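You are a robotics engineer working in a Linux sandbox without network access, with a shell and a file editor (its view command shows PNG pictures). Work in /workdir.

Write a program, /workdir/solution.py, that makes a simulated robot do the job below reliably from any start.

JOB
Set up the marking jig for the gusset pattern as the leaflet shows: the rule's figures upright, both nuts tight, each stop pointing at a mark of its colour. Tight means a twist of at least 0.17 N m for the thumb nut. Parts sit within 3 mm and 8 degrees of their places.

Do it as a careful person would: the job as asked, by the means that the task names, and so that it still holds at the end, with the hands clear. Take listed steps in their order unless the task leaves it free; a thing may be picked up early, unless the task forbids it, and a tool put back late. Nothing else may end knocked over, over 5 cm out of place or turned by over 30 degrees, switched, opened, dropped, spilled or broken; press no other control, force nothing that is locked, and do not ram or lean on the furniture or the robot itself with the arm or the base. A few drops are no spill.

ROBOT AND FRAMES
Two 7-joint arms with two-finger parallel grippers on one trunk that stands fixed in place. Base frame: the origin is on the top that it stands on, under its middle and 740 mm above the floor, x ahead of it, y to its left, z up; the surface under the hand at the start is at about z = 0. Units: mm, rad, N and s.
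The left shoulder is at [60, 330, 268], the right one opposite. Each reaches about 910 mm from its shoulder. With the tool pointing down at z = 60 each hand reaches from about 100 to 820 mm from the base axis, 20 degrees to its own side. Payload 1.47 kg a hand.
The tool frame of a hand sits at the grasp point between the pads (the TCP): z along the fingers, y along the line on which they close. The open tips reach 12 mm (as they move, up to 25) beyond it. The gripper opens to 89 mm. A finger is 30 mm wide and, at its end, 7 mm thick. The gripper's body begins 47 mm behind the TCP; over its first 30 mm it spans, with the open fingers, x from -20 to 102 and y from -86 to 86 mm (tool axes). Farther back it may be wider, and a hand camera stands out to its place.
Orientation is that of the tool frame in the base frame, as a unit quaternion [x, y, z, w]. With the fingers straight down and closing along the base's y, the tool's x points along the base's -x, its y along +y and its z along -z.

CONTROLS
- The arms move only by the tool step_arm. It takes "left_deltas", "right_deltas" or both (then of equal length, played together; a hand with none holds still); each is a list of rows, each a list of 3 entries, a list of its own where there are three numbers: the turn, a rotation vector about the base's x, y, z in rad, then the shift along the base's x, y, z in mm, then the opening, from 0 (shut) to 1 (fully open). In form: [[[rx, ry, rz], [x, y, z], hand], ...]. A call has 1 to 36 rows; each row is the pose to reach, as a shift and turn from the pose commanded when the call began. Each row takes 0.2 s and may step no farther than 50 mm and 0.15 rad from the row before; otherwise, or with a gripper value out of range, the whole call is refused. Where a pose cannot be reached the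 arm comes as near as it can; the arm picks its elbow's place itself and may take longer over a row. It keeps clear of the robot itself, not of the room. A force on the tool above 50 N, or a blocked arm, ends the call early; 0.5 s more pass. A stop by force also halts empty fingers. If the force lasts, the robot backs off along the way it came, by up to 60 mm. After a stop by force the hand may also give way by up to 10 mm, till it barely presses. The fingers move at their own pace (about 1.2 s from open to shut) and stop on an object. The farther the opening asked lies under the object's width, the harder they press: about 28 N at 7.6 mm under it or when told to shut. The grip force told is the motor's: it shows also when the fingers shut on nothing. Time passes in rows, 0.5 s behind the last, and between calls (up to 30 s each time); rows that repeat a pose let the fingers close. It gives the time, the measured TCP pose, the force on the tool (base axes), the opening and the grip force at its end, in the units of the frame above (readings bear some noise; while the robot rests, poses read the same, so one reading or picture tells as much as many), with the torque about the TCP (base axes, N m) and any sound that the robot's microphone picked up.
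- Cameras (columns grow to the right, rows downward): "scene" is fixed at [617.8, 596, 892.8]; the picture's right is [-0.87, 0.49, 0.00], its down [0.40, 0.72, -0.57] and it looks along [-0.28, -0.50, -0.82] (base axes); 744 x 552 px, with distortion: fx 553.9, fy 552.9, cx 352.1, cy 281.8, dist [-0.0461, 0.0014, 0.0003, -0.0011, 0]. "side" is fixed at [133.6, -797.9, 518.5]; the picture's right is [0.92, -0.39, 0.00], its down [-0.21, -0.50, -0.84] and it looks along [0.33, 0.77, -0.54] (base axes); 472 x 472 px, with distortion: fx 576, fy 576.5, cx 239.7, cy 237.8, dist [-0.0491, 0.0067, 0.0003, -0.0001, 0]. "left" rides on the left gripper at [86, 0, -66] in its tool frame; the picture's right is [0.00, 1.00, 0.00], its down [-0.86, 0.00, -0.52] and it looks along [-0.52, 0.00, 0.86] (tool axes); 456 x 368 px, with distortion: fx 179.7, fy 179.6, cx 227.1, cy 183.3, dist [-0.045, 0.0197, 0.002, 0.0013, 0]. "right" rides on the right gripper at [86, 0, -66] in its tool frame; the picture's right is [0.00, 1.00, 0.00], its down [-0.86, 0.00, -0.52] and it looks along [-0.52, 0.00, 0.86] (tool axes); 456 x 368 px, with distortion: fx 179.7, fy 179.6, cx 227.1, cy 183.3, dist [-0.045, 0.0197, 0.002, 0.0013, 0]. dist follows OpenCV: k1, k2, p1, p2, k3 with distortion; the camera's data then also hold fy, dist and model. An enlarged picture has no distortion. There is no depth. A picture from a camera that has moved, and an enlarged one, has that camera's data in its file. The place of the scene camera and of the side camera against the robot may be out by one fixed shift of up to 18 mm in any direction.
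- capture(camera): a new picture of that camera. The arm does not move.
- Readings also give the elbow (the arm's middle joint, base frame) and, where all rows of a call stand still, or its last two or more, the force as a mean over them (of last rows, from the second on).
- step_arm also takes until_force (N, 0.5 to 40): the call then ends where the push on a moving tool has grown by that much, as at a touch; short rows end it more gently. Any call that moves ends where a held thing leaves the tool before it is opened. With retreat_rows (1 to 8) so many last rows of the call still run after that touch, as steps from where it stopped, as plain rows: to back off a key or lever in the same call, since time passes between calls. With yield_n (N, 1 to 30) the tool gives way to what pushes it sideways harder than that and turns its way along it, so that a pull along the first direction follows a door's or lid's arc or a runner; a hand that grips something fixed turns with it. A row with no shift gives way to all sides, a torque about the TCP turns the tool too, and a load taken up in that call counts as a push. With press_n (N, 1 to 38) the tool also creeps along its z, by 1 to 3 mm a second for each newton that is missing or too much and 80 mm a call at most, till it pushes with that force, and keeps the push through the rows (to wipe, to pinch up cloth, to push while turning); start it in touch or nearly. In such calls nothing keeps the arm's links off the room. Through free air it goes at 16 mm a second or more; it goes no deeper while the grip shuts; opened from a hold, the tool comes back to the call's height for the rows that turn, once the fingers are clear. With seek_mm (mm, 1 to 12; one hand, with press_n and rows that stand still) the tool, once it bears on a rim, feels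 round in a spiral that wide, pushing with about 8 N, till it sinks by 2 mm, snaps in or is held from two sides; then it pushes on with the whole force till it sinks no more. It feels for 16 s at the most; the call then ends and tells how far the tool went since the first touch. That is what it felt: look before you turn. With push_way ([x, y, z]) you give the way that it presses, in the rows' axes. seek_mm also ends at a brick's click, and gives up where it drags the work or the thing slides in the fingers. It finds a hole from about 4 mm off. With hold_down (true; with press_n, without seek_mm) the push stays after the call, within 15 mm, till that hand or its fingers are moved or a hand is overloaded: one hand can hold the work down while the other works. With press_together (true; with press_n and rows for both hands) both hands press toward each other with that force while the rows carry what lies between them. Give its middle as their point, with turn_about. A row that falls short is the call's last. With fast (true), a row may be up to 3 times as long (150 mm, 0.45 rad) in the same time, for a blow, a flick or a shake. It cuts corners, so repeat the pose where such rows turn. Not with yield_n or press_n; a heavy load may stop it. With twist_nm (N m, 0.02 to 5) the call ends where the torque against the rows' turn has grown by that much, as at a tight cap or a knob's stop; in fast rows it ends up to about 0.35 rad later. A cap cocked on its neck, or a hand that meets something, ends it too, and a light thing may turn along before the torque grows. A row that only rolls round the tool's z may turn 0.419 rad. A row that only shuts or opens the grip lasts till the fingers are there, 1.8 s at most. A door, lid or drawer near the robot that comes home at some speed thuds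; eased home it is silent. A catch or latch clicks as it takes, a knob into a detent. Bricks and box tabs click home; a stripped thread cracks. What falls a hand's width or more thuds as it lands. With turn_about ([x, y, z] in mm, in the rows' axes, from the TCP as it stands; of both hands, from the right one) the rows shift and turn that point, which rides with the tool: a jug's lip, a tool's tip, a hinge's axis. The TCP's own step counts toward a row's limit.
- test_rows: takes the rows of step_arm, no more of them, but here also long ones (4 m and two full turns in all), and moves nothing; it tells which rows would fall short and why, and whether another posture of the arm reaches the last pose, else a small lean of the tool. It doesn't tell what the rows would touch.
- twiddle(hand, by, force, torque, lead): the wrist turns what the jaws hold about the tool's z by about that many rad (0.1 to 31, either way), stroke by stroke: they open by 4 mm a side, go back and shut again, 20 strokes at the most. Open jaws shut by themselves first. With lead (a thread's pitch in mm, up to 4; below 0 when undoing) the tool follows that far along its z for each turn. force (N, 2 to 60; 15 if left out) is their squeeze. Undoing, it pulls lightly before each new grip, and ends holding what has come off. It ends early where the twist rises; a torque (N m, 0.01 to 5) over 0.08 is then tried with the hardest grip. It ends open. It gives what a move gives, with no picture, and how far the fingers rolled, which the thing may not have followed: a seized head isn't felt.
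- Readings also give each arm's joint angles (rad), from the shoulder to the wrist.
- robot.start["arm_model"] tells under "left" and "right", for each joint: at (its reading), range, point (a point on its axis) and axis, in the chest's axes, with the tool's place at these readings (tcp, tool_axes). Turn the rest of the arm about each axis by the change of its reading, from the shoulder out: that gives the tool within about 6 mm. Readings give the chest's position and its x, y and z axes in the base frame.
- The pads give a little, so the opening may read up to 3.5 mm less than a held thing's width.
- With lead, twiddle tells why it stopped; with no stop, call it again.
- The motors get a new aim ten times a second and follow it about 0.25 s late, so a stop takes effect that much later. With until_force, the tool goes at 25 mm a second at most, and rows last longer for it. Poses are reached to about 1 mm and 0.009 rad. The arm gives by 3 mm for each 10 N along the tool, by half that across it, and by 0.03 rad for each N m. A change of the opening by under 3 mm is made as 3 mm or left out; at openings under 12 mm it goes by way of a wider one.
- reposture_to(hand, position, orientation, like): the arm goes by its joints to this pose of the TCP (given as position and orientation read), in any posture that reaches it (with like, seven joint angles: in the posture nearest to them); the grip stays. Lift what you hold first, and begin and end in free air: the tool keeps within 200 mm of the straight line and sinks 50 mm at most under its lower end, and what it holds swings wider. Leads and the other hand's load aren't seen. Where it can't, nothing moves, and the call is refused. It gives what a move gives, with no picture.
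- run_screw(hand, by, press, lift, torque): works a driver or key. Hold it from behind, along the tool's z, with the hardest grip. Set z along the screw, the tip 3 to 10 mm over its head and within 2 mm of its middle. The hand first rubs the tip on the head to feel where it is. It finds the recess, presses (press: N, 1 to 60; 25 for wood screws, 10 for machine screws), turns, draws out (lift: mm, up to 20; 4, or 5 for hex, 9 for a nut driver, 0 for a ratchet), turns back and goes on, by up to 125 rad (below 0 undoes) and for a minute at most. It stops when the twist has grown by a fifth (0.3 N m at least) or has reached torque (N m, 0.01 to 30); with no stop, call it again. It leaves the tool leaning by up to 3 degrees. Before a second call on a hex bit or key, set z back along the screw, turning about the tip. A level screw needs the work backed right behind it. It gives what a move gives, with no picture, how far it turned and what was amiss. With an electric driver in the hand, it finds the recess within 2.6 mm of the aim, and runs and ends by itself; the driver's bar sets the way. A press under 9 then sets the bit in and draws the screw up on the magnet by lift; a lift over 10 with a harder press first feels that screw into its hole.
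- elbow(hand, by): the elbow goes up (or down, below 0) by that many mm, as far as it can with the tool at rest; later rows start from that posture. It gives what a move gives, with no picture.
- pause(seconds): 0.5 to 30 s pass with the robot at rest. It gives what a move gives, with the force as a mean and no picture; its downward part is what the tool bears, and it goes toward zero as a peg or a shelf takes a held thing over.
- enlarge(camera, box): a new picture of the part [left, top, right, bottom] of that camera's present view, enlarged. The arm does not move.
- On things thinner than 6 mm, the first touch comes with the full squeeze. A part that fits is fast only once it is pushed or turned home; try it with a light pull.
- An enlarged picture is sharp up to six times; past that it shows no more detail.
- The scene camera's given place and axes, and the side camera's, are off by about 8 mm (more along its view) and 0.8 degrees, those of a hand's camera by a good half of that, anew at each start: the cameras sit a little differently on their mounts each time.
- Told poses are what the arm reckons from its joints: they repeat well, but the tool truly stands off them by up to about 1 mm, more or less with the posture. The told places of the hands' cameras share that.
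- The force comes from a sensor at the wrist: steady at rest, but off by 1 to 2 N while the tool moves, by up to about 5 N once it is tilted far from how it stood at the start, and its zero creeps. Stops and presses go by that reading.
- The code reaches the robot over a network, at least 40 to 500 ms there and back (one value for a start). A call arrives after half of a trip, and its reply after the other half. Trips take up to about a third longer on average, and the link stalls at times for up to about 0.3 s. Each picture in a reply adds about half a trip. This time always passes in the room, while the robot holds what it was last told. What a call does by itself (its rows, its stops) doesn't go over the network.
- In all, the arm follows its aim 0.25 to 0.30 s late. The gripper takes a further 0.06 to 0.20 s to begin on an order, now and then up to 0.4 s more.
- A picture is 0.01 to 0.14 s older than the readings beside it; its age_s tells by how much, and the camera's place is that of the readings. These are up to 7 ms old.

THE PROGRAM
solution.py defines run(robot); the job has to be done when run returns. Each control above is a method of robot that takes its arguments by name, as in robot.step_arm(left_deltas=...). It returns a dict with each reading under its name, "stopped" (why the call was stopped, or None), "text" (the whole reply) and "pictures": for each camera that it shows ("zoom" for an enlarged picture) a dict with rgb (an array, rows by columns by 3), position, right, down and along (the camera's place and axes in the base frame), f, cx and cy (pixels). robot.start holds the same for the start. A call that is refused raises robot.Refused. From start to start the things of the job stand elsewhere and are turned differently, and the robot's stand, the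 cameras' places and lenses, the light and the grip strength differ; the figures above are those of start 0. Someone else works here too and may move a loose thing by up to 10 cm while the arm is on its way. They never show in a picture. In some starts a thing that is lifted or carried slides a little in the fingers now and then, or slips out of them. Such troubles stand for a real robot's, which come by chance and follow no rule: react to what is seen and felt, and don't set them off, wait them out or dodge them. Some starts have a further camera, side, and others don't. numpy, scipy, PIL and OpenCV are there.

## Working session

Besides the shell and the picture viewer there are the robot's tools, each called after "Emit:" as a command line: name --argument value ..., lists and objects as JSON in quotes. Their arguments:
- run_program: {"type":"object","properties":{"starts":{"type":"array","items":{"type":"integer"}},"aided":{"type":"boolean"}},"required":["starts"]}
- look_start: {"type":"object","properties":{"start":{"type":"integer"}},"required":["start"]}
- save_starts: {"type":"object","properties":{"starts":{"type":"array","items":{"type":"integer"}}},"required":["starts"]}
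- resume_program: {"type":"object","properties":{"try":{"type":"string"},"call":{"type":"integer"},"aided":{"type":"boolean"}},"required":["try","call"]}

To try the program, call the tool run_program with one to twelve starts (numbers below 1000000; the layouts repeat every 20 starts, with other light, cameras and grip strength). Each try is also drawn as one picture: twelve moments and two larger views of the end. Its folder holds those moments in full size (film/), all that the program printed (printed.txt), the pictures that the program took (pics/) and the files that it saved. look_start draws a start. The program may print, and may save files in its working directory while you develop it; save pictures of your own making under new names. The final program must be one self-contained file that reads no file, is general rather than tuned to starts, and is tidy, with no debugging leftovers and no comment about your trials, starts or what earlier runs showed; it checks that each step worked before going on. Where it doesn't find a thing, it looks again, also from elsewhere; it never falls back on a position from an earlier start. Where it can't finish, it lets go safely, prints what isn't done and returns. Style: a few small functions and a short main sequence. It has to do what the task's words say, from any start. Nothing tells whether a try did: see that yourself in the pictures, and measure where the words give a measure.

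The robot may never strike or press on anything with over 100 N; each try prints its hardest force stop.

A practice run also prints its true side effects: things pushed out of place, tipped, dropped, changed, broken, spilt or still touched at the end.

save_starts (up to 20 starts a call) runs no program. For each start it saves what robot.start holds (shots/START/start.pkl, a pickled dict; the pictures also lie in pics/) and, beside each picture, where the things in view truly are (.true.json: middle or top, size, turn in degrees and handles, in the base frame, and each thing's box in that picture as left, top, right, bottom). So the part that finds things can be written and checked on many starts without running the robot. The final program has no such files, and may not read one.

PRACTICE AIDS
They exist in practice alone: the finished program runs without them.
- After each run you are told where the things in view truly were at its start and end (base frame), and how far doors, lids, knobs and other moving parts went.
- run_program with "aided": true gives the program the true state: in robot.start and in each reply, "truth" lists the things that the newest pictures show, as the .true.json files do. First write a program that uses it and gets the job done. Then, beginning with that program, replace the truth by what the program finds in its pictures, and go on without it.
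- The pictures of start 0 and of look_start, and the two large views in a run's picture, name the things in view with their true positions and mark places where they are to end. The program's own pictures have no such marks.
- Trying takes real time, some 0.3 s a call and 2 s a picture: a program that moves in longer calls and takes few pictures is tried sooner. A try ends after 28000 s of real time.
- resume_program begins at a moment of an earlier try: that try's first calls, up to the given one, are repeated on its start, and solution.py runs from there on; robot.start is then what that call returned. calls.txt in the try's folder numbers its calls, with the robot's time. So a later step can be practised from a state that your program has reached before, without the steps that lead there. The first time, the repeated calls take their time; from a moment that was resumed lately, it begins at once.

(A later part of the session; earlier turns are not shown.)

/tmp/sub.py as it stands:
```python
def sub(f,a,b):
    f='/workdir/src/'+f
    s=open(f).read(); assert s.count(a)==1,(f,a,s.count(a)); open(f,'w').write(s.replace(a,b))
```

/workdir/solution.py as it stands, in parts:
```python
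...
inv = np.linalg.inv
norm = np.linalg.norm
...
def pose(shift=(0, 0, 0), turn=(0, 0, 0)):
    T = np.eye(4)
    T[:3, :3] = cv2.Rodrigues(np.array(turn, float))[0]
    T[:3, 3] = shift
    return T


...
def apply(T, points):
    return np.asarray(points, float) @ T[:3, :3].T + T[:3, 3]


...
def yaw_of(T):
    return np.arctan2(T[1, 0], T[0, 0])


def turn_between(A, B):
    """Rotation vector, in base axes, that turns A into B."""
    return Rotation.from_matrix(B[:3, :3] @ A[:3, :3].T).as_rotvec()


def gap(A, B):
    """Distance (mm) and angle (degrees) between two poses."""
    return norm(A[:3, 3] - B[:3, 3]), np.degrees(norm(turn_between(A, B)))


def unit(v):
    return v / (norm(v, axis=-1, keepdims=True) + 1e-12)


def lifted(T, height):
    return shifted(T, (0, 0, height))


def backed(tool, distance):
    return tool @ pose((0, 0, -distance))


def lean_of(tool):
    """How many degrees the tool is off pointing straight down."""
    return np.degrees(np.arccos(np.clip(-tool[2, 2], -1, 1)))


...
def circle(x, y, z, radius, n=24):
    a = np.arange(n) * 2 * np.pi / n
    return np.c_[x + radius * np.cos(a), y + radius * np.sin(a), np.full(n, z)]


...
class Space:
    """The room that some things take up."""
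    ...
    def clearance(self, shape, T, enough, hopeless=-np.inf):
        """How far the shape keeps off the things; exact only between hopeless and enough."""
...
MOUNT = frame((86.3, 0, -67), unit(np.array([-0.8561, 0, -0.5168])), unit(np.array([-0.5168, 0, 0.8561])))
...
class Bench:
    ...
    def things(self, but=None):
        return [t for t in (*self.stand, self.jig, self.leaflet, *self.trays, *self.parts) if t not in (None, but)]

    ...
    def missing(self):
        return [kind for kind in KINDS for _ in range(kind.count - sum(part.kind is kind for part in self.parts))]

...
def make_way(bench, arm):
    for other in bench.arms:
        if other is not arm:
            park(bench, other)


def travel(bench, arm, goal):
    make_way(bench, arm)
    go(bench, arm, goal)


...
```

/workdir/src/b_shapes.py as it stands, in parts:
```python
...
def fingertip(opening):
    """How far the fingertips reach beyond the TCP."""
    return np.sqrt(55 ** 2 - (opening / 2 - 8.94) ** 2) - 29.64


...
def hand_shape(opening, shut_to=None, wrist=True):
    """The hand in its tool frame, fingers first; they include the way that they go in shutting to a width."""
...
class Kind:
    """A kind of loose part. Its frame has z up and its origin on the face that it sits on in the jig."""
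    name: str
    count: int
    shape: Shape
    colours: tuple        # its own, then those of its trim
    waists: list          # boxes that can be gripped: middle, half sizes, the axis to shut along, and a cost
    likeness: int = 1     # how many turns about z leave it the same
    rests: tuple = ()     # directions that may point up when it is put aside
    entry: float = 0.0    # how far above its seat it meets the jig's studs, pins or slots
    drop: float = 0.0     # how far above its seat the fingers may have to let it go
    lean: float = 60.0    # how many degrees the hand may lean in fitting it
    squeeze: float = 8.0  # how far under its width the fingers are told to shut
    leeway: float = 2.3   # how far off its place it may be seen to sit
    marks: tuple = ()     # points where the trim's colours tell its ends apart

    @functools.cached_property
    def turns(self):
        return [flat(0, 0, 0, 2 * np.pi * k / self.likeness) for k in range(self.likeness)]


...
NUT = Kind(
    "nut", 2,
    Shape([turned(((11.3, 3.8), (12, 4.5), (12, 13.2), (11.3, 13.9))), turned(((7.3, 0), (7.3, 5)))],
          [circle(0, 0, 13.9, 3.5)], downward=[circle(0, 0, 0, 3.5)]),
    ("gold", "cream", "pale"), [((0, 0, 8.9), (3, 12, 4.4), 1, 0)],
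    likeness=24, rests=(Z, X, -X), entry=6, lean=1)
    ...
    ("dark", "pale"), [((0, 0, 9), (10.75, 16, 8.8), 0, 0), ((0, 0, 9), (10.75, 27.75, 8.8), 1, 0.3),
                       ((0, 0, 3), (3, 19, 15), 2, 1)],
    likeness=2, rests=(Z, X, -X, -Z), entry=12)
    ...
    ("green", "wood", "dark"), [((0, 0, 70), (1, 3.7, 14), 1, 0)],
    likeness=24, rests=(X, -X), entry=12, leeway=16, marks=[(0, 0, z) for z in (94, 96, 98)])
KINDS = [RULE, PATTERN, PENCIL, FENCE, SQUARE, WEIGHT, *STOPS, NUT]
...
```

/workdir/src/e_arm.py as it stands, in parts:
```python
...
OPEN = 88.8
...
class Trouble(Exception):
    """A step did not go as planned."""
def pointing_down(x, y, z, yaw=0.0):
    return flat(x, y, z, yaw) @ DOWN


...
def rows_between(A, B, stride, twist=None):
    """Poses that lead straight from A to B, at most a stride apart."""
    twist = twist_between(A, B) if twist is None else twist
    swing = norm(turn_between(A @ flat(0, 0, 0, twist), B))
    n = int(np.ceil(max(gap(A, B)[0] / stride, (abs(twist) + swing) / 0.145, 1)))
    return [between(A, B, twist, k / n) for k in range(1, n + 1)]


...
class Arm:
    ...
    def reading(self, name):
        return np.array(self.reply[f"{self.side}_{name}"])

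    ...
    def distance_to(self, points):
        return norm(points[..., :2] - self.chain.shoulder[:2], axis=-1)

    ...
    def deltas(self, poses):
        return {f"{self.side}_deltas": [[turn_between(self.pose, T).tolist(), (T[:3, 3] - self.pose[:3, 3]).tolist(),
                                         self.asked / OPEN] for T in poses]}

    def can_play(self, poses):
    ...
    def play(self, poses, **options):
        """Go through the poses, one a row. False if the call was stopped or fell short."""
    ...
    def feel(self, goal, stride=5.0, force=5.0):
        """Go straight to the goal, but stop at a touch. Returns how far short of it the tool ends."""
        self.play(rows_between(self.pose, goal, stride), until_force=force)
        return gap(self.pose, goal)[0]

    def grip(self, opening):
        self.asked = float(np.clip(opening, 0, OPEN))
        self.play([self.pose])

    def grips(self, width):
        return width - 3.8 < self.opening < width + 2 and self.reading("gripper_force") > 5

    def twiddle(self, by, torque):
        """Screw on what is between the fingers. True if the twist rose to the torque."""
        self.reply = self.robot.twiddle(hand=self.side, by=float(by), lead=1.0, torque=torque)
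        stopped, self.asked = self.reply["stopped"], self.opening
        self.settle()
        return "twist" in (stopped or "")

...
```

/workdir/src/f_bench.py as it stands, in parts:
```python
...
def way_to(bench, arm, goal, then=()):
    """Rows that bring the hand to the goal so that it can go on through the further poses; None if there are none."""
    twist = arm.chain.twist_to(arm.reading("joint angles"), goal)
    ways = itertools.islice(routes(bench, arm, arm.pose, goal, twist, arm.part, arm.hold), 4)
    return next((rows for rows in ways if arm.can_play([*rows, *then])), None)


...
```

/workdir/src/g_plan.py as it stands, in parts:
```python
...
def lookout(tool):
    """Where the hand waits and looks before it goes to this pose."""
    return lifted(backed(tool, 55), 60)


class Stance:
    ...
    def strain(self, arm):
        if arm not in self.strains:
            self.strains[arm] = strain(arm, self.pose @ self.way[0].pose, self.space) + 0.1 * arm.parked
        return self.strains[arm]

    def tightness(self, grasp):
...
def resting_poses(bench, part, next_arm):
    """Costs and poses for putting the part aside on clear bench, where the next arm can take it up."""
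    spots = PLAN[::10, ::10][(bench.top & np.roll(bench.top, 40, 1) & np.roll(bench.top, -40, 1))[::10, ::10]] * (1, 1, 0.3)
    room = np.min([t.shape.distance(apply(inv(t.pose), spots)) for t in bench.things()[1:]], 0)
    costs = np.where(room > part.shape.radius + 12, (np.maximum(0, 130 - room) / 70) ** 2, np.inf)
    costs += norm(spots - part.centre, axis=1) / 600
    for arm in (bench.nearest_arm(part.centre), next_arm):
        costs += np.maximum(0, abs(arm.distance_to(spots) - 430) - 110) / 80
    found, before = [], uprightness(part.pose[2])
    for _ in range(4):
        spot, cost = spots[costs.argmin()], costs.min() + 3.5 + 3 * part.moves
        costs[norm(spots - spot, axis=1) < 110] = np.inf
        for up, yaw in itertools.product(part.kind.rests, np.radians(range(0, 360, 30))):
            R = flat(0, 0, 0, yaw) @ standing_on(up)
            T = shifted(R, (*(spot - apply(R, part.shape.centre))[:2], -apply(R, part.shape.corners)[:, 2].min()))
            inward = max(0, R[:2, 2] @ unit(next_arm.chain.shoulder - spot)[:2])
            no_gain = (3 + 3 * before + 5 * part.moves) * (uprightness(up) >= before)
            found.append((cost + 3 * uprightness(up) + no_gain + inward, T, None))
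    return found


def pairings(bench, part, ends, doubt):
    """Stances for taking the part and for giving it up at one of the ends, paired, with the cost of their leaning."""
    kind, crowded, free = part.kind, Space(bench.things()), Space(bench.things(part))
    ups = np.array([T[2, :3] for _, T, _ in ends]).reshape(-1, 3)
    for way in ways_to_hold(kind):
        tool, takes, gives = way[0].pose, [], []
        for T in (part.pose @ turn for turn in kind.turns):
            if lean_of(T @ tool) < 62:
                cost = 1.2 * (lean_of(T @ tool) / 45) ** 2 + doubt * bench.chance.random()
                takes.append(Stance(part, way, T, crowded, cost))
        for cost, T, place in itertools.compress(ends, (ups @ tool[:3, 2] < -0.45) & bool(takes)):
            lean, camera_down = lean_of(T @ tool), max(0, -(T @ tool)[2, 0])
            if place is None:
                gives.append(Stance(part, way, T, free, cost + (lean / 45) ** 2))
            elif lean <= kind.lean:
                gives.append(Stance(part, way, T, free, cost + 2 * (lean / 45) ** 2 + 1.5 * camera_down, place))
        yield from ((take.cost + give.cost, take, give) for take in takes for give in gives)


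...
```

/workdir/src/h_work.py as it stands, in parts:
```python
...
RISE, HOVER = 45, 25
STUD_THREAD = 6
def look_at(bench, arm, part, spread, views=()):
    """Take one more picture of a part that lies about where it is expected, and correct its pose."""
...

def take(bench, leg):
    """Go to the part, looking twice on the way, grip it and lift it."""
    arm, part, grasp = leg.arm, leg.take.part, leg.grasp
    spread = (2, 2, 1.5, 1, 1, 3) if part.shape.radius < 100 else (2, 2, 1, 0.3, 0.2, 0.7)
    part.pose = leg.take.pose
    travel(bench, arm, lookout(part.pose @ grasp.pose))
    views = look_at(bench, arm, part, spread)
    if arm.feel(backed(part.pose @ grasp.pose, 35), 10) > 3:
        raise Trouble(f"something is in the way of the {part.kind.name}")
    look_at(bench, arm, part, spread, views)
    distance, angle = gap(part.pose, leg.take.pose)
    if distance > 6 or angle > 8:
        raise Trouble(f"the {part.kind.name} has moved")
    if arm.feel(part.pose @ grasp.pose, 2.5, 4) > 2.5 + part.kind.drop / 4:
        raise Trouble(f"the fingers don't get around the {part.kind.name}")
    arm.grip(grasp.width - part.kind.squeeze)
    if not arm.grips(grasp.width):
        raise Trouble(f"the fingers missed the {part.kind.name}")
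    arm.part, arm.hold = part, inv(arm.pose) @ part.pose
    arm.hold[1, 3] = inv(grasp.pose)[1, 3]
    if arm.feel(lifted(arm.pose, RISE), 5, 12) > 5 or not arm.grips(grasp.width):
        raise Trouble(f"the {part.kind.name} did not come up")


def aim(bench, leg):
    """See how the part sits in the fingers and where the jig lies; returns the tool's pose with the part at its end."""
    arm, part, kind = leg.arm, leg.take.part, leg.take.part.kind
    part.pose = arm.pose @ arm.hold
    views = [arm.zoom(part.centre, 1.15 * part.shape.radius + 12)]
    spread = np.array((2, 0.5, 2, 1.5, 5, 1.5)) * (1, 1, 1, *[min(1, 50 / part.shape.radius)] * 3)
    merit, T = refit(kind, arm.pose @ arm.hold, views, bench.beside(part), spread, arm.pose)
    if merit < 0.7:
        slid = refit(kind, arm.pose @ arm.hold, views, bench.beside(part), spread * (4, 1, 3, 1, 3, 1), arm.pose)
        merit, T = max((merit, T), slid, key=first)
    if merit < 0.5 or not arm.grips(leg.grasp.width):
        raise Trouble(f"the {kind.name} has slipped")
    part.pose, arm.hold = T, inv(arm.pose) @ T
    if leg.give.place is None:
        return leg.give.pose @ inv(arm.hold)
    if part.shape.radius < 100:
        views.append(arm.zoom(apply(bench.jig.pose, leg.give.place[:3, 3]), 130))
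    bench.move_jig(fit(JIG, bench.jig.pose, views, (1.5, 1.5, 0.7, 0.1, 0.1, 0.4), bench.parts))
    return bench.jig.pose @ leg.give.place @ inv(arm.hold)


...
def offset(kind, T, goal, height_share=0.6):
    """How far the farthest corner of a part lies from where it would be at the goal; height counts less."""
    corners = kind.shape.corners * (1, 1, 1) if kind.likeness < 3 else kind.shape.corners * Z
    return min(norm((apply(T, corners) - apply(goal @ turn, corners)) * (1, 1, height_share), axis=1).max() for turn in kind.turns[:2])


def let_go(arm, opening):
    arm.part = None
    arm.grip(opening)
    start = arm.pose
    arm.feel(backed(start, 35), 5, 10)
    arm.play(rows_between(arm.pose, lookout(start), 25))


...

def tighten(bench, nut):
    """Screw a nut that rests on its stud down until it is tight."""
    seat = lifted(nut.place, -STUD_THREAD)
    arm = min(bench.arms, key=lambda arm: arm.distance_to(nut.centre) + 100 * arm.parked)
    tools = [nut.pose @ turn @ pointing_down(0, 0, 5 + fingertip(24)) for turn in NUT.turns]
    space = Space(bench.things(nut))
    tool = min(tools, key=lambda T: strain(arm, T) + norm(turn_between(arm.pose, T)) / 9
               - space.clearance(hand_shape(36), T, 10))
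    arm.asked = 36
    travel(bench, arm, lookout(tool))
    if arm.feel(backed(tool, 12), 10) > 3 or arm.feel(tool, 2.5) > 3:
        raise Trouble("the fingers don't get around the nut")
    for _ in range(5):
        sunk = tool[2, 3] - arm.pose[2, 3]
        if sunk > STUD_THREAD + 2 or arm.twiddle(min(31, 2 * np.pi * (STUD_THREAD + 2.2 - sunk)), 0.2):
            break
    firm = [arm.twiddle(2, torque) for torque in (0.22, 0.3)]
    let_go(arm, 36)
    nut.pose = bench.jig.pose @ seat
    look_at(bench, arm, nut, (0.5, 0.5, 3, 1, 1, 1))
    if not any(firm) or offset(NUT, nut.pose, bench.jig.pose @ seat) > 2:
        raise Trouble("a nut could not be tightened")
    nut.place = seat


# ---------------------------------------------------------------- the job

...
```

```bash
cd /workdir; python - <<'EOF'
import sys,re; sys.path.insert(0,'/tmp')
from sub import sub
sub('b_shapes.py','((0, 0, 3), (3, 19, 15), 2, 1)]','((7.6, 0, 9), (3.1, 16, 8.85), 2, 1)]')
sub('b_shapes.py','rests=(X, -X), entry=12, leeway=16,','rests=(X, -X), entry=12, lean=85, leeway=16,')
sub('g_plan.py','''    ups = np.array([T[2, :3] for _, T, _ in ends]).reshape(-1, 3)
''','''    ups, steepest = np.array([T[2, :3] for _, T, _ in ends]), max(kind.lean, 62)
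''')
sub('g_plan.py','''            if lean_of(T @ tool) < 62:''','''            if lean_of(T @ tool) < steepest:''')
sub('g_plan.py','''(ups @ tool[:3, 2] < -0.45) & bool(takes)''','''(ups @ tool[:3, 2] < -np.cos(np.radians(steepest))) & bool(takes)''')
sub('g_plan.py','''    for _ in range(4):
        spot, cost = spots[costs.argmin()], costs.min() + 3.5 + 3 * part.moves
''','''    while len(found) < 48 * len(part.kind.rests) and costs.min() < np.inf:
        spot, cost = spots[costs.argmin()], costs.min() + 3.5 + 3 * part.moves
''')
sub('g_plan.py','''np.array([T[2, :3] for _, T, _ in ends]), max''','''np.reshape([T[2, :3] for _, T, _ in ends], (-1, 3)), max''')
sub('b_shapes.py','lean: float = 60.0 ','lean: float = 62.0 ')
s=open('src/h_work.py').read()
a=s.index('def take('); b=s.index('def aim(')
s=s[:a]+'''def reach_for(bench, arm, part, grasp_pose, spread):
    """Bring the open fingers around the part, looking twice on the way."""
    expected = part.pose
    travel(bench, arm, lookout(part.pose @ grasp_pose))
    views = look_at(bench, arm, part, spread)
    if arm.feel(backed(part.pose @ grasp_pose, 35), 10) > 3:
        raise Trouble(f"something is in the way of the {part.kind.name}")
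    look_at(bench, arm, part, spread, views)
    distance, angle = gap(part.pose, expected)
    if distance > 6 or angle > 8:
        raise Trouble(f"the {part.kind.name} has moved")
    if arm.feel(part.pose @ grasp_pose, 2.5, 4) > 2.5 + part.kind.drop / 4:
        raise Trouble(f"the fingers don't get around the {part.kind.name}")


def take(bench, leg):
    """Grip the part and lift it."""
    arm, part, grasp = leg.arm, leg.take.part, leg.grasp
    part.pose = leg.take.pose
    reach_for(bench, arm, part, grasp.pose, (2, 2, 1.5, 1, 1, 3) if part.shape.radius < 100 else (2, 2, 1, 0.3, 0.2, 0.7))
    arm.grip(grasp.width - part.kind.squeeze)
    if not arm.grips(grasp.width):
        raise Trouble(f"the fingers missed the {part.kind.name}")
    arm.part, arm.hold = part, inv(arm.pose) @ part.pose
    arm.hold[1, 3] = inv(grasp.pose)[1, 3]
    if arm.feel(lifted(arm.pose, RISE), 5, 12) > 5 or not arm.grips(grasp.width):
        raise Trouble(f"the {part.kind.name} did not come up")


'''+s[b:]
a=s.index('def tighten('); b=s.index('# ---------------------------------------------------------------- the job')
s=s[:a]+'''def plan_strokes(bench, nut):
    """An arm, the grasp with which its strokes on the nut begin, and how far it is free to roll from there."""
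    space = Space(bench.things(nut))
    grasps = np.array([pointing_down(0, 0, fingertip(24) - 2.5) @ turn for turn in NUT.turns])
    arms = sorted(bench.arms, key=lambda arm: arm.distance_to(nut.centre) + 200 * arm.parked)
    for steps, arm in itertools.product((10, 6, 3), arms):
        costs = [strain(arm, T, space) + 9 * (space.clearance(hand_shape(38), T, 3) < 3) for T in nut.pose @ grasps]
        for cost, k in sorted((np.roll(costs, -k)[:steps + 1].max(), k) for k in range(len(grasps))):
            if cost < 2.5:
                make_way(bench, arm)
                arm.asked, stroke = 36, nut.pose @ np.roll(grasps, -k, 0)[:steps + 1]
                if way_to(bench, arm, lookout(stroke[0]), stroke):
                    return arm, grasps[k], steps * 2 * np.pi / len(grasps)
    raise Trouble("no hand has room to turn the nut")


def tighten(bench, nut):
    """Screw a nut that rests on its stud down until the twist rises, and give it one more hard stroke."""
    nut.pose, seat = bench.jig.pose @ nut.place, lifted(nut.place, -STUD_THREAD)
    arm, grasp_pose, sweep = plan_strokes(bench, nut)
    reach_for(bench, arm, nut, grasp_pose, (1.5, 1.5, 0.1, 0.01, 0.01, 0.01))
    start = arm.pose
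    firm = any(arm.stroke(start, sweep, 0.2) for _ in range(int(2 * np.pi * (STUD_THREAD + 2) / sweep)))
    arm.stroke(start, 0.7, 0.26)
    let_go(arm, 36)
    nut.pose = bench.jig.pose @ seat
    look_at(bench, arm, nut, (0.5, 0.5, 3, 1, 1, 1))
    if not firm or offset(NUT, nut.pose, bench.jig.pose @ seat) > 2:
        raise Trouble("a nut could not be tightened")
    nut.place = seat


'''+s[b:]
s=s.replace('''    corners = kind.shape.corners * (1, 1, 1) if kind.likeness < 3 else kind.shape.corners * Z
''','''    corners = kind.shape.corners * (Z if kind.likeness > 2 else 1)
''')
open('src/h_work.py','w').write(s)
sub('e_arm.py','''    def twiddle(self, by, torque):
        """Screw on what is between the fingers. True if the twist rose to the torque."""
''','''    def stroke(self, start, by, torque):
        """Roll back to the start, grip what is between the fingers and screw it on. True if the twist rose to the torque."""
        self.play(rows_between(self.pose, start, 5))
''')
EOF
cat > src/z_dev.py <<'EOF'


# ================================================================ DEV ONLY
import pickle as _pk, time as _tm, traceback as _tb
_F = open("dev.txt", "w", buffering=1); _LOG = []; _S = {"n": 0, "t": 0, "truth": [], "bench": None}
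def _say(*a): print(f"[{_S['n']:4d} {_S['t']:6.0f}]", *a, file=_F)
class _Spy:
    def __init__(s, r): s.r, s.start, s.Refused = r, r.start, r.Refused
    def __getattr__(s, name):
        def call(**k):
            _S["n"] += 1
            try: r = getattr(s.r, name)(**k)
            except s.r.Refused as e: _say("REFUSED", name, str(e)[:200]); raise
            _S["t"] = r.get("time_s", _S["t"])
            if r.get("truth"): _S["truth"] = r["truth"]
            side = k.get("hand") or ("left" if "left_deltas" in k else "right")
            if r.get("stopped") or r.get("sound") or r.get("sounds"):
                _say("   stop", name, side, str(r.get("stopped"))[:110], r.get(side + "_position"), r.get(side + "_contact_force"), r.get("sound") or r.get("sounds") or "")
            if name == "test_rows":
                for key in r:
                    if "fall short" in key: _say("   test", key[:5], len(k[side + "_deltas"]), str(r[key])[:130])
            return r
        return call
def _p(T): return f"{T[:3, 3].round(1)} yaw{np.degrees(yaw_of(T)):.1f} up{np.degrees(np.arccos(T[2, 2].clip(-1, 1))):.1f}"
def _tr(kind, T):
    c = apply(T, kind.shape.centre); w = kind.name.split()
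    ts = [t for t in _S["truth"] if all(x in t["name"] for x in w)]
    if not ts: return ""
    t = min(ts, key=lambda t: norm(c - t["centre"])); e = c - t["centre"]
    return f"| err {e.round(1)} tyaw {t['yaw']} ttilt {t.get('tilt')}" if norm(e) < 30 else "| no truth near"
def _vs(views): return [dict(id=v.id, f=v.f, centre=v.centre, tool=v.tool, mount=v.mount, opening=v.opening, grey=v.grey) for v in views]
def _os(others): return [(o.kind.name if o.kind else [k for k, v in globals().items() if v is o.shape][0], o.pose) for o in others]
def _wrap(name, after=None, before=None, owner=None):
    f = getattr(owner, name) if owner else globals()[name]
    def g(*a, **k):
        if before: before(*a, **k)
        t = _tm.process_time()
        try: r = f(*a, **k)
        except Trouble as e:
            if not getattr(e, "said", 0): e.said = 1; _say("TROUBLE in", name, e)
            raise
        if after: after(r, _tm.process_time() - t, *a, **k)
        return r
    setattr(owner, name, g) if owner else globals().__setitem__(name, g)
_wrap("picture", lambda v, dt, *a: setattr(v, "id", _S["n"]), owner=Arm)
_depth = [0]
def _refit(r, dt, kind, T, views, others, spread, axes=None):
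    if _depth[0]: return
    _LOG.append(("refit", _S["n"], kind.name, T, _vs(views), _os(others), spread, axes, r))
    _say(f"   see {kind.name} m{r[0]:.2f} d{(r[1][:3, 3] - T[:3, 3]).round(1)} a{gap(T, r[1])[1]:.1f} {_p(r[1])}", _tr(kind, r[1]))
_wrap("refit", _refit)
def _locate(r, dt, kind, place, views, others, hint=None):
    _depth[0] = 0; _LOG.append(("locate", _S["n"], kind.name, place, _vs(views), _os(others), hint, r))
    _say(f"   locate {kind.name} at {place.round()} m{r[0]:.2f} {_p(r[1])} {dt:.1f}s", _tr(kind, r[1]))
_wrap("locate", _locate, lambda *a: _depth.__setitem__(0, 1))
def _leg(leg, dt, *a):
    g = leg.grasp
    _say(f"LEG {leg.take.part.kind.name} {leg.arm.side} from {_p(leg.take.pose)} w{g.width:.1f}/{g.opening:.0f} gc{g.cost:.1f} lean{lean_of(leg.take.pose @ g.pose):.0f}>{lean_of(leg.give.pose @ g.pose):.0f} str {leg.take.strain(leg.arm):.1f} {leg.give.strain(leg.arm):.1f} tight {leg.take.tightness(g):.1f} {leg.give.tightness(g):.1f}", "SEAT" if leg.give.place is not None else "REST", _p(leg.give.pose), f"{dt:.1f}s")
_wrap("plan_move", _leg)
def _state(b): return [(o.kind.name if o.kind else None, o.pose, o.place) for o in b.things()]
_wrap("choose_leg", None, lambda b, *a: _LOG.append(("state", _S["n"], _state(b), b.top)))
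_wrap("feel", lambda r, dt, arm, goal, *a: r > 0.01 and _say(f"   feel short {r:.1f} at {arm.pose[:3, 3].round(1)} F{arm.reading('contact_force')}"), owner=Arm)
_wrap("play", lambda r, dt, arm, poses, **k: not r and not k and _say(f"   PLAY failed {arm.side} {np.round(gap(arm.pose, poses[-1]), 1)} q{arm.reading('joint angles').round(2)}"), owner=Arm)
_wrap("grip", lambda r, dt, arm, w: _say(f"   grip {w:.1f} -> {arm.opening} {arm.reading('gripper_force')}N F{arm.reading('contact_force')} at {arm.pose[:3, 3].round(1)} q{arm.reading('joint angles').round(1)}"), owner=Arm)
_wrap("stroke", lambda r, dt, arm, *a: _say(f"   stroke {a[1]:.1f} {r} z{arm.pose[2, 3]:.1f}"), owner=Arm)
_wrap("set_camera", lambda r, dt, b, arm, *a: _say("camera", arm.side, r, _p(b.jig.pose), (inv(MOUNT) @ arm.mount)[:3, 3].round(1)))
_wrap("move_jig", None, lambda b, T: _say(f"   jig d{(T[:3, 3] - b.jig.pose[:3, 3]).round(1)} a{gap(T, b.jig.pose)[1]:.2f}"), owner=Bench)
_wrap("search", lambda r, dt, b, *a: _say("searched; missing", [k.name for k in b.missing()], "leaflet", _p(b.leaflet.pose), "trays", [_p(t.pose) for t in b.trays]))
_wrap("put_in_place", lambda r, dt, b, kind, place: _say(f"PLACED {kind.name} off {offset(kind, r.pose, b.jig.pose @ place):.1f}"))
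_wrap("read_marks", lambda r, dt, b: _say("marks", {k.name: (v / 25.4 + 6).round() for k, v in r.items()}))
_wrap("plan_strokes", lambda r, dt, *a: _say("STROKES", r[0].side, round(r[2], 2)))
_wrap("disturbed", lambda r, dt, b: _say("disturbed", [p.kind.name for p in r]))
for _n in ("take", "deliver", "move", "tighten", "go", "look_from", "survey", "recheck"): _wrap(_n)
_run = run
def run(robot):
    try: _run(_Spy(robot))
    except Exception: _say(_tb.format_exc()); raise
    finally: _pk.dump(_LOG, open("log.pkl", "wb"))
EOF
cat src/*.py > solution.py
export OMP_NUM_THREADS=1 OPENBLAS_NUM_THREADS=1 PYTHONUNBUFFERED=1; (timeout 560 python /tmp/p1.py 2 3 4  > /tmp/o1.txt 2>&1 &  timeout 560 python /tmp/p1.py 11 5 > /tmp/o2.txt 2>&1; wait); cat /tmp/o1.txt /tmp/o2.txt | grep -v -E "up +[0-4]?[0-9] .*SEAT"
```

```text
== start 2 [333. 148.] 155
  nut         l up  90 w 24.0 gc1.5 lean 30> 60 str 0.0 0.3 tight 0.3 1.1 rest [604. 400.   0.] up0 5.7s
  fence       l up  84 w 17.7 gc2.1 lean 16> 20 str 0.7 0.0 tight 0.3 0.0 rest [227. -19.  11.] up90 5.4s
  fence       l up  90 w 55.5 gc0.4 lean  0>  0 str 0.1 0.1 tight 0.3 0.0 rest [345. -37.  11.] up90 4.0s
  fence       l up  90 w 55.5 gc1.7 lean 30> 60 str 0.0 3.3 tight 0.3 0.2 SEAT 0.7s
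  XX pattern no grasp reaches the pattern
  yellow stop r up 180 w 15.6 gc2.0 lean 60> 30 str 1.1 0.0 tight 1.1 1.7 rest [247. -18.  10.] up90 8.2s
  yellow stop l up  90 w 15.6 gc0.1 lean  0>  0 str 0.1 0.1 tight 0.3 0.0 rest [366. -37.  10.] up90 4.5s
  yellow stop l up  90 w 15.6 gc1.4 lean 30> 60 str 0.0 2.5 tight 1.7 0.0 SEAT 0.6s
  legs 19 rows [592, 407]
== start 3 [364. 259.] 2
  nut         l up   0 w 24.0 gc0.0 lean  0>  0 str 0.0 0.0 tight 0.3 0.0 rest [584. 500.   0.] up0 1.2s
  nut         l up   0 w 24.0 gc0.0 lean  0>  0 str 0.0 0.0 tight 0.3 0.0 rest [324. 100.   0.] up0 1.5s
  red stop    r up  90 w 19.5 gc1.3 lean 30> 60 str 0.0 0.7 tight 0.9 0.0 rest [324.  95.  12.] up0 4.0s
  yellow stop r up   0 w 15.6 gc0.1 lean  0>  0 str 0.0 0.0 tight 0.3 0.0 rest [320. 102.  12.] up0 24.7s
  blue stop   r up  90 w 19.5 gc0.6 lean  0>  0 str 0.1 0.1 tight 0.4 0.0 rest [185.  86.   8.] up90 30.8s
  yellow stop r up   0 w 15.6 gc0.1 lean  0>  0 str 0.0 0.0 tight 0.3 0.0 rest [404. 105.  12.] up0 24.9s
  XX red stop no grasp reaches the red stop
  blue stop   l up  90 w 19.5 gc0.6 lean  0>  0 str 0.2 0.1 tight 0.4 0.0 rest [330. 101.   8.] up90 2.3s
  blue stop   l up  90 w 19.5 gc0.6 lean  0>  0 str 0.1 0.1 tight 0.4 0.0 rest [ 100. -135.    8.] up90 9.0s
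  blue stop   r up  90 w 19.5 gc1.5 lean 60> 30 str 2.6 0.1 tight 2.1 0.1 SEAT 0.5s
  blue stop   r up  90 w 19.5 gc0.6 lean  0>  0 str 0.0 0.0 tight 0.4 0.0 rest [302. 106.   8.] up90 2.8s
  blue stop   l up  90 w 19.5 gc0.6 lean  0>  0 str 0.2 0.1 tight 0.4 0.0 rest [ 105. -134.    8.] up90 6.3s
  blue stop   l up  90 w 19.5 gc1.6 lean 40> 50 str 0.7 0.0 tight 0.3 0.0 rest [284. 105.  12.] up0 2.0s
  legs 25 rows [677, 605]
== start 4 [317.  20.] -95
  fence       r up  90 w 55.5 gc0.9 lean 10> 10 str 0.1 0.1 tight 0.3 0.0 rest [167.  21.  11.] up90 2.5s
  fence       l up  90 w 55.5 gc0.4 lean  0>  0 str 0.4 0.1 tight 0.3 0.0 rest [ 101. -140.   11.] up90 2.6s
  fence       l up  90 w 55.5 gc1.7 lean 30> 60 str 0.0 2.1 tight 0.3 0.2 SEAT 0.5s
  red stop    r up 180 w 15.6 gc1.0 lean  0>  0 str 0.0 0.0 tight 0.3 0.0 rest [ 584. -195.   20.] up180 8.2s
  red stop    r up 180 w 15.6 gc1.4 lean 30> 60 str 0.0 0.9 tight 1.7 0.1 rest [466. -83.  10.] up90 6.3s
  red stop    r up  90 w 15.6 gc0.7 lean 30> 60 str 0.0 0.4 tight 0.3 0.1 rest [ 582. -196.   12.] up0 2.5s
  legs 20 rows [455, 569]
== start 11 [268.  89.] 41
  red stop    r up 180 w 15.6 gc1.4 lean 30> 60 str 0.0 1.7 tight 0.9 0.1 rest [364. -56.  10.] up90 6.0s
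  red stop    r up  90 w 15.6 gc1.4 lean 30> 60 str 0.2 1.0 tight 1.7 0.0 SEAT 0.6s
  yellow stop r up  90 w 19.5 gc1.3 lean 50> 40 str 0.4 0.0 tight 0.3 0.0 rest [364. -55.  12.] up0 2.0s
  weight      l up   0 w 19.2 gc-0.0 lean 10> 10 str 0.1 0.1 tight 0.3 0.0 rest [404. -60.   0.] up0 20.3s
  blue stop   l up  90 w 19.5 gc1.6 lean 30> 60 str 0.0 1.4 tight 2.3 0.0 rest [300. -78.  12.] up0 1.9s
  legs 19 rows [490, 559]
== start 5 [399.  21.] -90
  red stop    r up  90 w 19.5 gc1.6 lean 40> 50 str 0.4 0.4 tight 0.3 0.0 rest [ 579. -300.   12.] up0 2.5s
  blue stop   r up 180 w 15.6 gc1.3 lean 10> 10 str 0.1 0.1 tight 0.4 0.0 rest [204. -35.  20.] up180 8.9s
  blue stop   l up 180 w 15.6 gc1.4 lean 30> 60 str 0.1 1.3 tight 1.7 0.1 rest [261. -62.  10.] up90 6.1s
  blue stop   l up  90 w 15.6 gc1.4 lean 30> 60 str 0.0 0.9 tight 1.7 0.0 SEAT 0.7s
  legs 18 rows [515, 453]
```

Emit:
run_program --starts '[0,15]' --aided true

```text
start 0: the program ran to its end; ended at 4 s after 12 calls; force stops 0; side effects: none; picture: runs/014_start0/film.png
truly, at the start (base frame, mm): marking jig middle [400.0, 20.0, 18.0], turned -90.0 degrees; gusset pattern middle [425.0, 448.0, 22.0], turned -9.0 degrees; inch rule middle [414.0, 371.0, 23.0], turned -9.0 degrees; end fence middle [385.0, 315.0, 24.0], turned -99.0 degrees; short pencil middle [296.0, 328.0, 61.0], turned -99.0 degrees; try square middle [253.0, -263.0, 17.0], turned -127.0 degrees; brass weight middle [250.0, -348.0, 25.0], turned -103.0 degrees; brass weight middle [347.0, -285.0, 25.0], turned -66.0 degrees; red notch stop middle [413.0, -289.0, 25.0], turned -93.0 degrees; yellow notch stop middle [519.0, -257.0, 23.0], turned -72.0 degrees; red notch stop middle [514.0, -400.0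, 21.0], turned 177.0 degrees; blue notch stop middle [416.0, -239.0, 25.0], turned -93.0 degrees; red notch stop middle [489.0, -293.0, 25.0], turned -93.0 degrees; yellow notch stop middle [441.0, -369.0, 15.0], turned 145.0 degrees; blue notch stop middle [524.0, -343.0, 23.0], turned 143.0 degrees; thumb nut middle [474.0, 301.0, 20.0], turned -99.0 degrees
truly, at the end (base frame, mm): marking jig middle [400.0, 20.0, 18.0], turned -90.0 degrees; gusset pattern middle [425.0, 448.0, 22.0], turned -9.0 degrees; inch rule middle [414.0, 371.0, 23.0], turned -9.0 degrees; end fence middle [385.0, 315.0, 24.0], turned -99.0 degrees; short pencil middle [296.0, 328.0, 61.0], turned -99.0 degrees; try square middle [253.0, -263.0, 17.0], turned -127.0 degrees; brass weight middle [250.0, -348.0, 25.0], turned -103.0 degrees; brass weight middle [347.0, -285.0, 25.0], turned -66.0 degrees; red notch stop middle [413.0, -289.0, 25.0], turned -93.0 degrees; yellow notch stop middle [519.0, -257.0, 23.0], turned -72.0 degrees; red notch stop middle [514.0, -400.0, 21.0], turned 177.0 degrees; blue notch stop middle [416.0, -239.0, 25.0], turned -93.0 degrees; red notch stop middle [489.0, -293.0, 25.0], turned -93.0 degrees; yellow notch stop middle [441.0, -369.0, 15.0], turned 145.0 degrees; blue notch stop middle [524.0, -343.0, 23.0], turned 143.0 degrees; thumb nut middle [474.0, 301.0, 20.0], turned -99.0 degrees
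Not done: the right hand has no free way. Still to be fitted: rule, pattern, pencil, fence, try square, weight, red stop, yellow stop, blue stop, nut.

start 15: the program ran to its end; ended at 2 s after 12 calls; force stops 0; side effects: none; picture: runs/014_start15/film.png
truly, at the start (base frame, mm): marking jig middle [350.0, 70.0, 18.0], turned -90.0 degrees; gusset pattern middle [339.0, 492.0, 22.0], turned -14.0 degrees; inch rule middle [320.0, 417.0, 23.0], turned -14.0 degrees; end fence middle [253.0, 393.0, 21.0], turned 84.0 degrees; short pencil middle [198.0, 385.0, 61.0], turned -104.0 degrees; try square middle [193.0, -261.0, 17.0], turned -85.0 degrees; brass weight middle [255.0, -375.0, 25.0], turned 157.0 degrees; brass weight middle [280.0, -245.0, 25.0], turned 119.0 degrees; red notch stop middle [338.0, -258.0, 25.0], turned -85.0 degrees; yellow notch stop middle [479.0, -132.0, 16.0], turned 158.0 degrees; red notch stop middle [460.0, -360.0, 23.0], turned 121.0 degrees; blue notch stop middle [334.0, -208.0, 25.0], turned -85.0 degrees; red notch stop middle [448.0, -226.0, 23.0], turned 5.0 degrees; yellow notch stop middle [296.0, -303.0, 23.0], turned 172.0 degrees; blue notch stop middle [418.0, -301.0, 25.0], turned -85.0 degrees; thumb nut middle [373.0, 341.0, 20.0], turned -104.0 degrees
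truly, at the end (base frame, mm): marking jig middle [350.0, 70.0, 18.0], turned -90.0 degrees; gusset pattern middle [339.0, 492.0, 22.0], turned -14.0 degrees; inch rule middle [320.0, 417.0, 23.0], turned -14.0 degrees; end fence middle [253.0, 393.0, 21.0], turned 84.0 degrees; short pencil middle [198.0, 385.0, 61.0], turned -104.0 degrees; try square middle [193.0, -261.0, 17.0], turned -85.0 degrees; brass weight middle [255.0, -375.0, 25.0], turned 157.0 degrees; brass weight middle [280.0, -245.0, 25.0], turned 119.0 degrees; red notch stop middle [338.0, -258.0, 25.0], turned -85.0 degrees; yellow notch stop middle [479.0, -132.0, 16.0], turned 158.0 degrees; red notch stop middle [460.0, -360.0, 23.0], turned 121.0 degrees; blue notch stop middle [334.0, -208.0, 25.0], turned -85.0 degrees; red notch stop middle [448.0, -226.0, 23.0], turned 5.0 degrees; yellow notch stop middle [296.0, -303.0, 23.0], turned 172.0 degrees; blue notch stop middle [418.0, -301.0, 25.0], turned -85.0 degrees; thumb nut middle [373.0, 341.0, 20.0], turned -104.0 degrees
Not done: the right hand has no free way. Still to be fitted: rule, pattern, pencil, fence, try square, weight, red stop, yellow stop, blue stop, nut.
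```

```bash
cd /workdir; cat runs/014_start0/dev.txt | cut -c1-220; cat runs/014_start0/calls.txt
```

```text
[   1      0]    test right 32 row 24, 25, 26, 27, 28, 29, 30, 31, 32 (row 24: the arm would meet the robot's body; short by 5.0 mm and 2.356 rad; another postur
[   2      0]    test right 32 row 24, 25, 26, 27, 28, 29, 30, 31, 32 (row 24: the arm would meet the robot's body; short by 8.0 mm and 1.902 rad; another postur
[   3      0]    test right 32 row 24, 25, 26, 27, 28, 29, 30, 31, 32 (row 24: the arm would meet the robot's body; short by 5.0 mm and 2.356 rad; another postur
[   4      0]    test right 32 row 24, 25, 26, 27, 28, 29, 30, 31, 32 (row 24: the arm would meet the robot's body; short by 8.0 mm and 1.902 rad; another postur
[   4      0] TROUBLE in go the right hand has no free way
[   5      0]    test left  32 row 24, 25, 26, 27, 28, 29, 30, 31, 32 (row 24: the arm would meet the robot's body; short by 6.0 mm and 2.217 rad; another postur
[   6      0]    test left  32 row 24, 25, 26, 27, 28, 29, 30, 31, 32 (row 24: the arm would meet the robot's body; short by 8.0 mm and 1.902 rad; another postur
[   7      0]    test left  32 row 24, 25, 26, 27, 28, 29, 30, 31, 32 (row 24: the arm would meet the robot's body; short by 6.0 mm and 2.217 rad; another postur
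[   8      0]    test left  32 row 24, 25, 26, 27, 28, 29, 30, 31, 32 (row 24: the arm would meet the robot's body; short by 8.0 mm and 1.902 rad; another postur
[   8      0] TROUBLE in go the left hand has no free way
[   9      0]    test right 32 row 24, 25, 26, 27, 28, 29, 30, 31, 32 (row 24: the arm would meet the robot's body; short by 5.0 mm and 2.356 rad; another postur
[  10      0]    test right 32 row 24, 25, 26, 27, 28, 29, 30, 31, 32 (row 24: the arm would meet the robot's body; short by 8.0 mm and 1.902 rad; another postur
[  11      0]    test right 32 row 24, 25, 26, 27, 28, 29, 30, 31, 32 (row 24: the arm would meet the robot's body; short by 5.0 mm and 2.356 rad; another postur
[  12      0]    test right 32 row 24, 25, 26, 27, 28, 29, 30, 31, 32 (row 24: the arm would meet the robot's body; short by 8.0 mm and 1.902 rad; another postur
[  12      0] TROUBLE in go the right hand has no free way
1 0.3 s test_rows
2 0.6 s test_rows
3 1.0 s test_rows
4 1.3 s test_rows
5 1.6 s test_rows
6 2.0 s test_rows
7 2.3 s test_rows
8 2.6 s test_rows
9 3.0 s test_rows
10 3.3 s test_rows
11 3.6 s test_rows
12 4.0 s test_rows
```

```bash
cd /workdir; python - <<'EOF'
import sys,re; sys.path.insert(0,'/tmp')
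from sub import sub
sub('e_arm.py','''        return {f"{self.side}_deltas": [[turn_between(self.pose, T).tolist(), (T[:3, 3] - self.pose[:3, 3]).tolist(),
                                         self.asked / OPEN] for T in poses]}
''','''        """The rows for these poses; their turns run on past half a circle."""
        rows, turn = [], np.zeros(3)
        for T in poses:
            short = turn_between(self.pose, T)
            turn = short + 2 * np.pi * unit(short) * round((turn - short) @ unit(short) / (2 * np.pi))
            rows.append([turn.tolist(), (T[:3, 3] - self.pose[:3, 3]).tolist(), self.asked / OPEN])
        return {f"{self.side}_deltas": rows}
''')
EOF
cat src/*.py > solution.py
```

```text
(no output)
```

Emit:
run_program --starts '[0]' --aided true

```text
start 0: the program ran to its end; ended at 1497 s after 717 calls; force stops 0; side effects: none; picture: runs/015_start0/film.png
truly, at the start (base frame, mm): marking jig middle [400.0, 20.0, 18.0], turned -90.0 degrees; gusset pattern middle [425.0, 448.0, 22.0], turned -9.0 degrees; inch rule middle [414.0, 371.0, 23.0], turned -9.0 degrees; end fence middle [385.0, 315.0, 24.0], turned -99.0 degrees; short pencil middle [296.0, 328.0, 61.0], turned -99.0 degrees; try square middle [253.0, -263.0, 17.0], turned -127.0 degrees; brass weight middle [250.0, -348.0, 25.0], turned -103.0 degrees; brass weight middle [347.0, -285.0, 25.0], turned -66.0 degrees; red notch stop middle [413.0, -289.0, 25.0], turned -93.0 degrees; yellow notch stop middle [519.0, -257.0, 23.0], turned -72.0 degrees; red notch stop middle [514.0, -400.0, 21.0], turned 177.0 degrees; blue notch stop middle [416.0, -239.0, 25.0], turned -93.0 degrees; red notch stop middle [489.0, -293.0, 25.0], turned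 -93.0 degrees; yellow notch stop middle [441.0, -369.0, 15.0], turned 145.0 degrees; blue notch stop middle [524.0, -343.0, 23.0], turned 143.0 degrees; thumb nut middle [474.0, 301.0, 20.0], turned -99.0 degrees
truly, at the end (base frame, mm): marking jig middle [400.0, 20.0, 18.0], turned -90.0 degrees; gusset pattern middle [377.0, 20.0, 21.0], turned -90.0 degrees; inch rule middle [423.0, 21.0, 22.0], turned -90.0 degrees; end fence middle [359.0, 185.0, 23.0], turned 90.0 degrees; short pencil middle [296.0, 328.0, 61.0], turned -99.0 degrees; try square middle [379.0, -17.0, 32.0], turned -89.0 degrees; brass weight middle [373.0, -88.0, 40.0], turned 33.0 degrees; brass weight middle [373.0, 104.0, 40.0], turned -82.0 degrees; red notch stop middle [447.0, 147.0, 24.0], turned -90.0 degrees; yellow notch stop middle [447.0, 122.0, 24.0], turned -90.0 degrees; red notch stop middle [447.0, -5.0, 24.0], turned -90.0 degrees; blue notch stop middle [447.0, 21.0, 24.0], turned -90.0 degrees; red notch stop middle [447.0, 71.0, 24.0], turned -90.0 degrees; yellow notch stop middle [447.0, -56.0, 24.0], turned -90.0 degrees; blue notch stop middle [447.0, -107.0, 24.0], turned -90.0 degrees; thumb nut middle [422.0, 188.0, 30.0], turned -49.0 degrees
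Trying again: the red stop does not go in.
Trying again: the left hand has no free way.
Trying again: the left hand has no free way.
Trying again: the left hand has no free way.
Trying again: the left hand has no free way.
Trying again: the left hand has no free way.
Trying again: the left hand has no free way.
Trying again: the left hand has no free way.
Trying again: the left hand has no free way.
Trying again: the left hand has no free way.
Trying again: the left hand has no free way.
Trying again: the left hand has no free way.
Trying again: the left hand has no free way.
Not done: the pencil could not be fitted. Still to be fitted: pencil.
```

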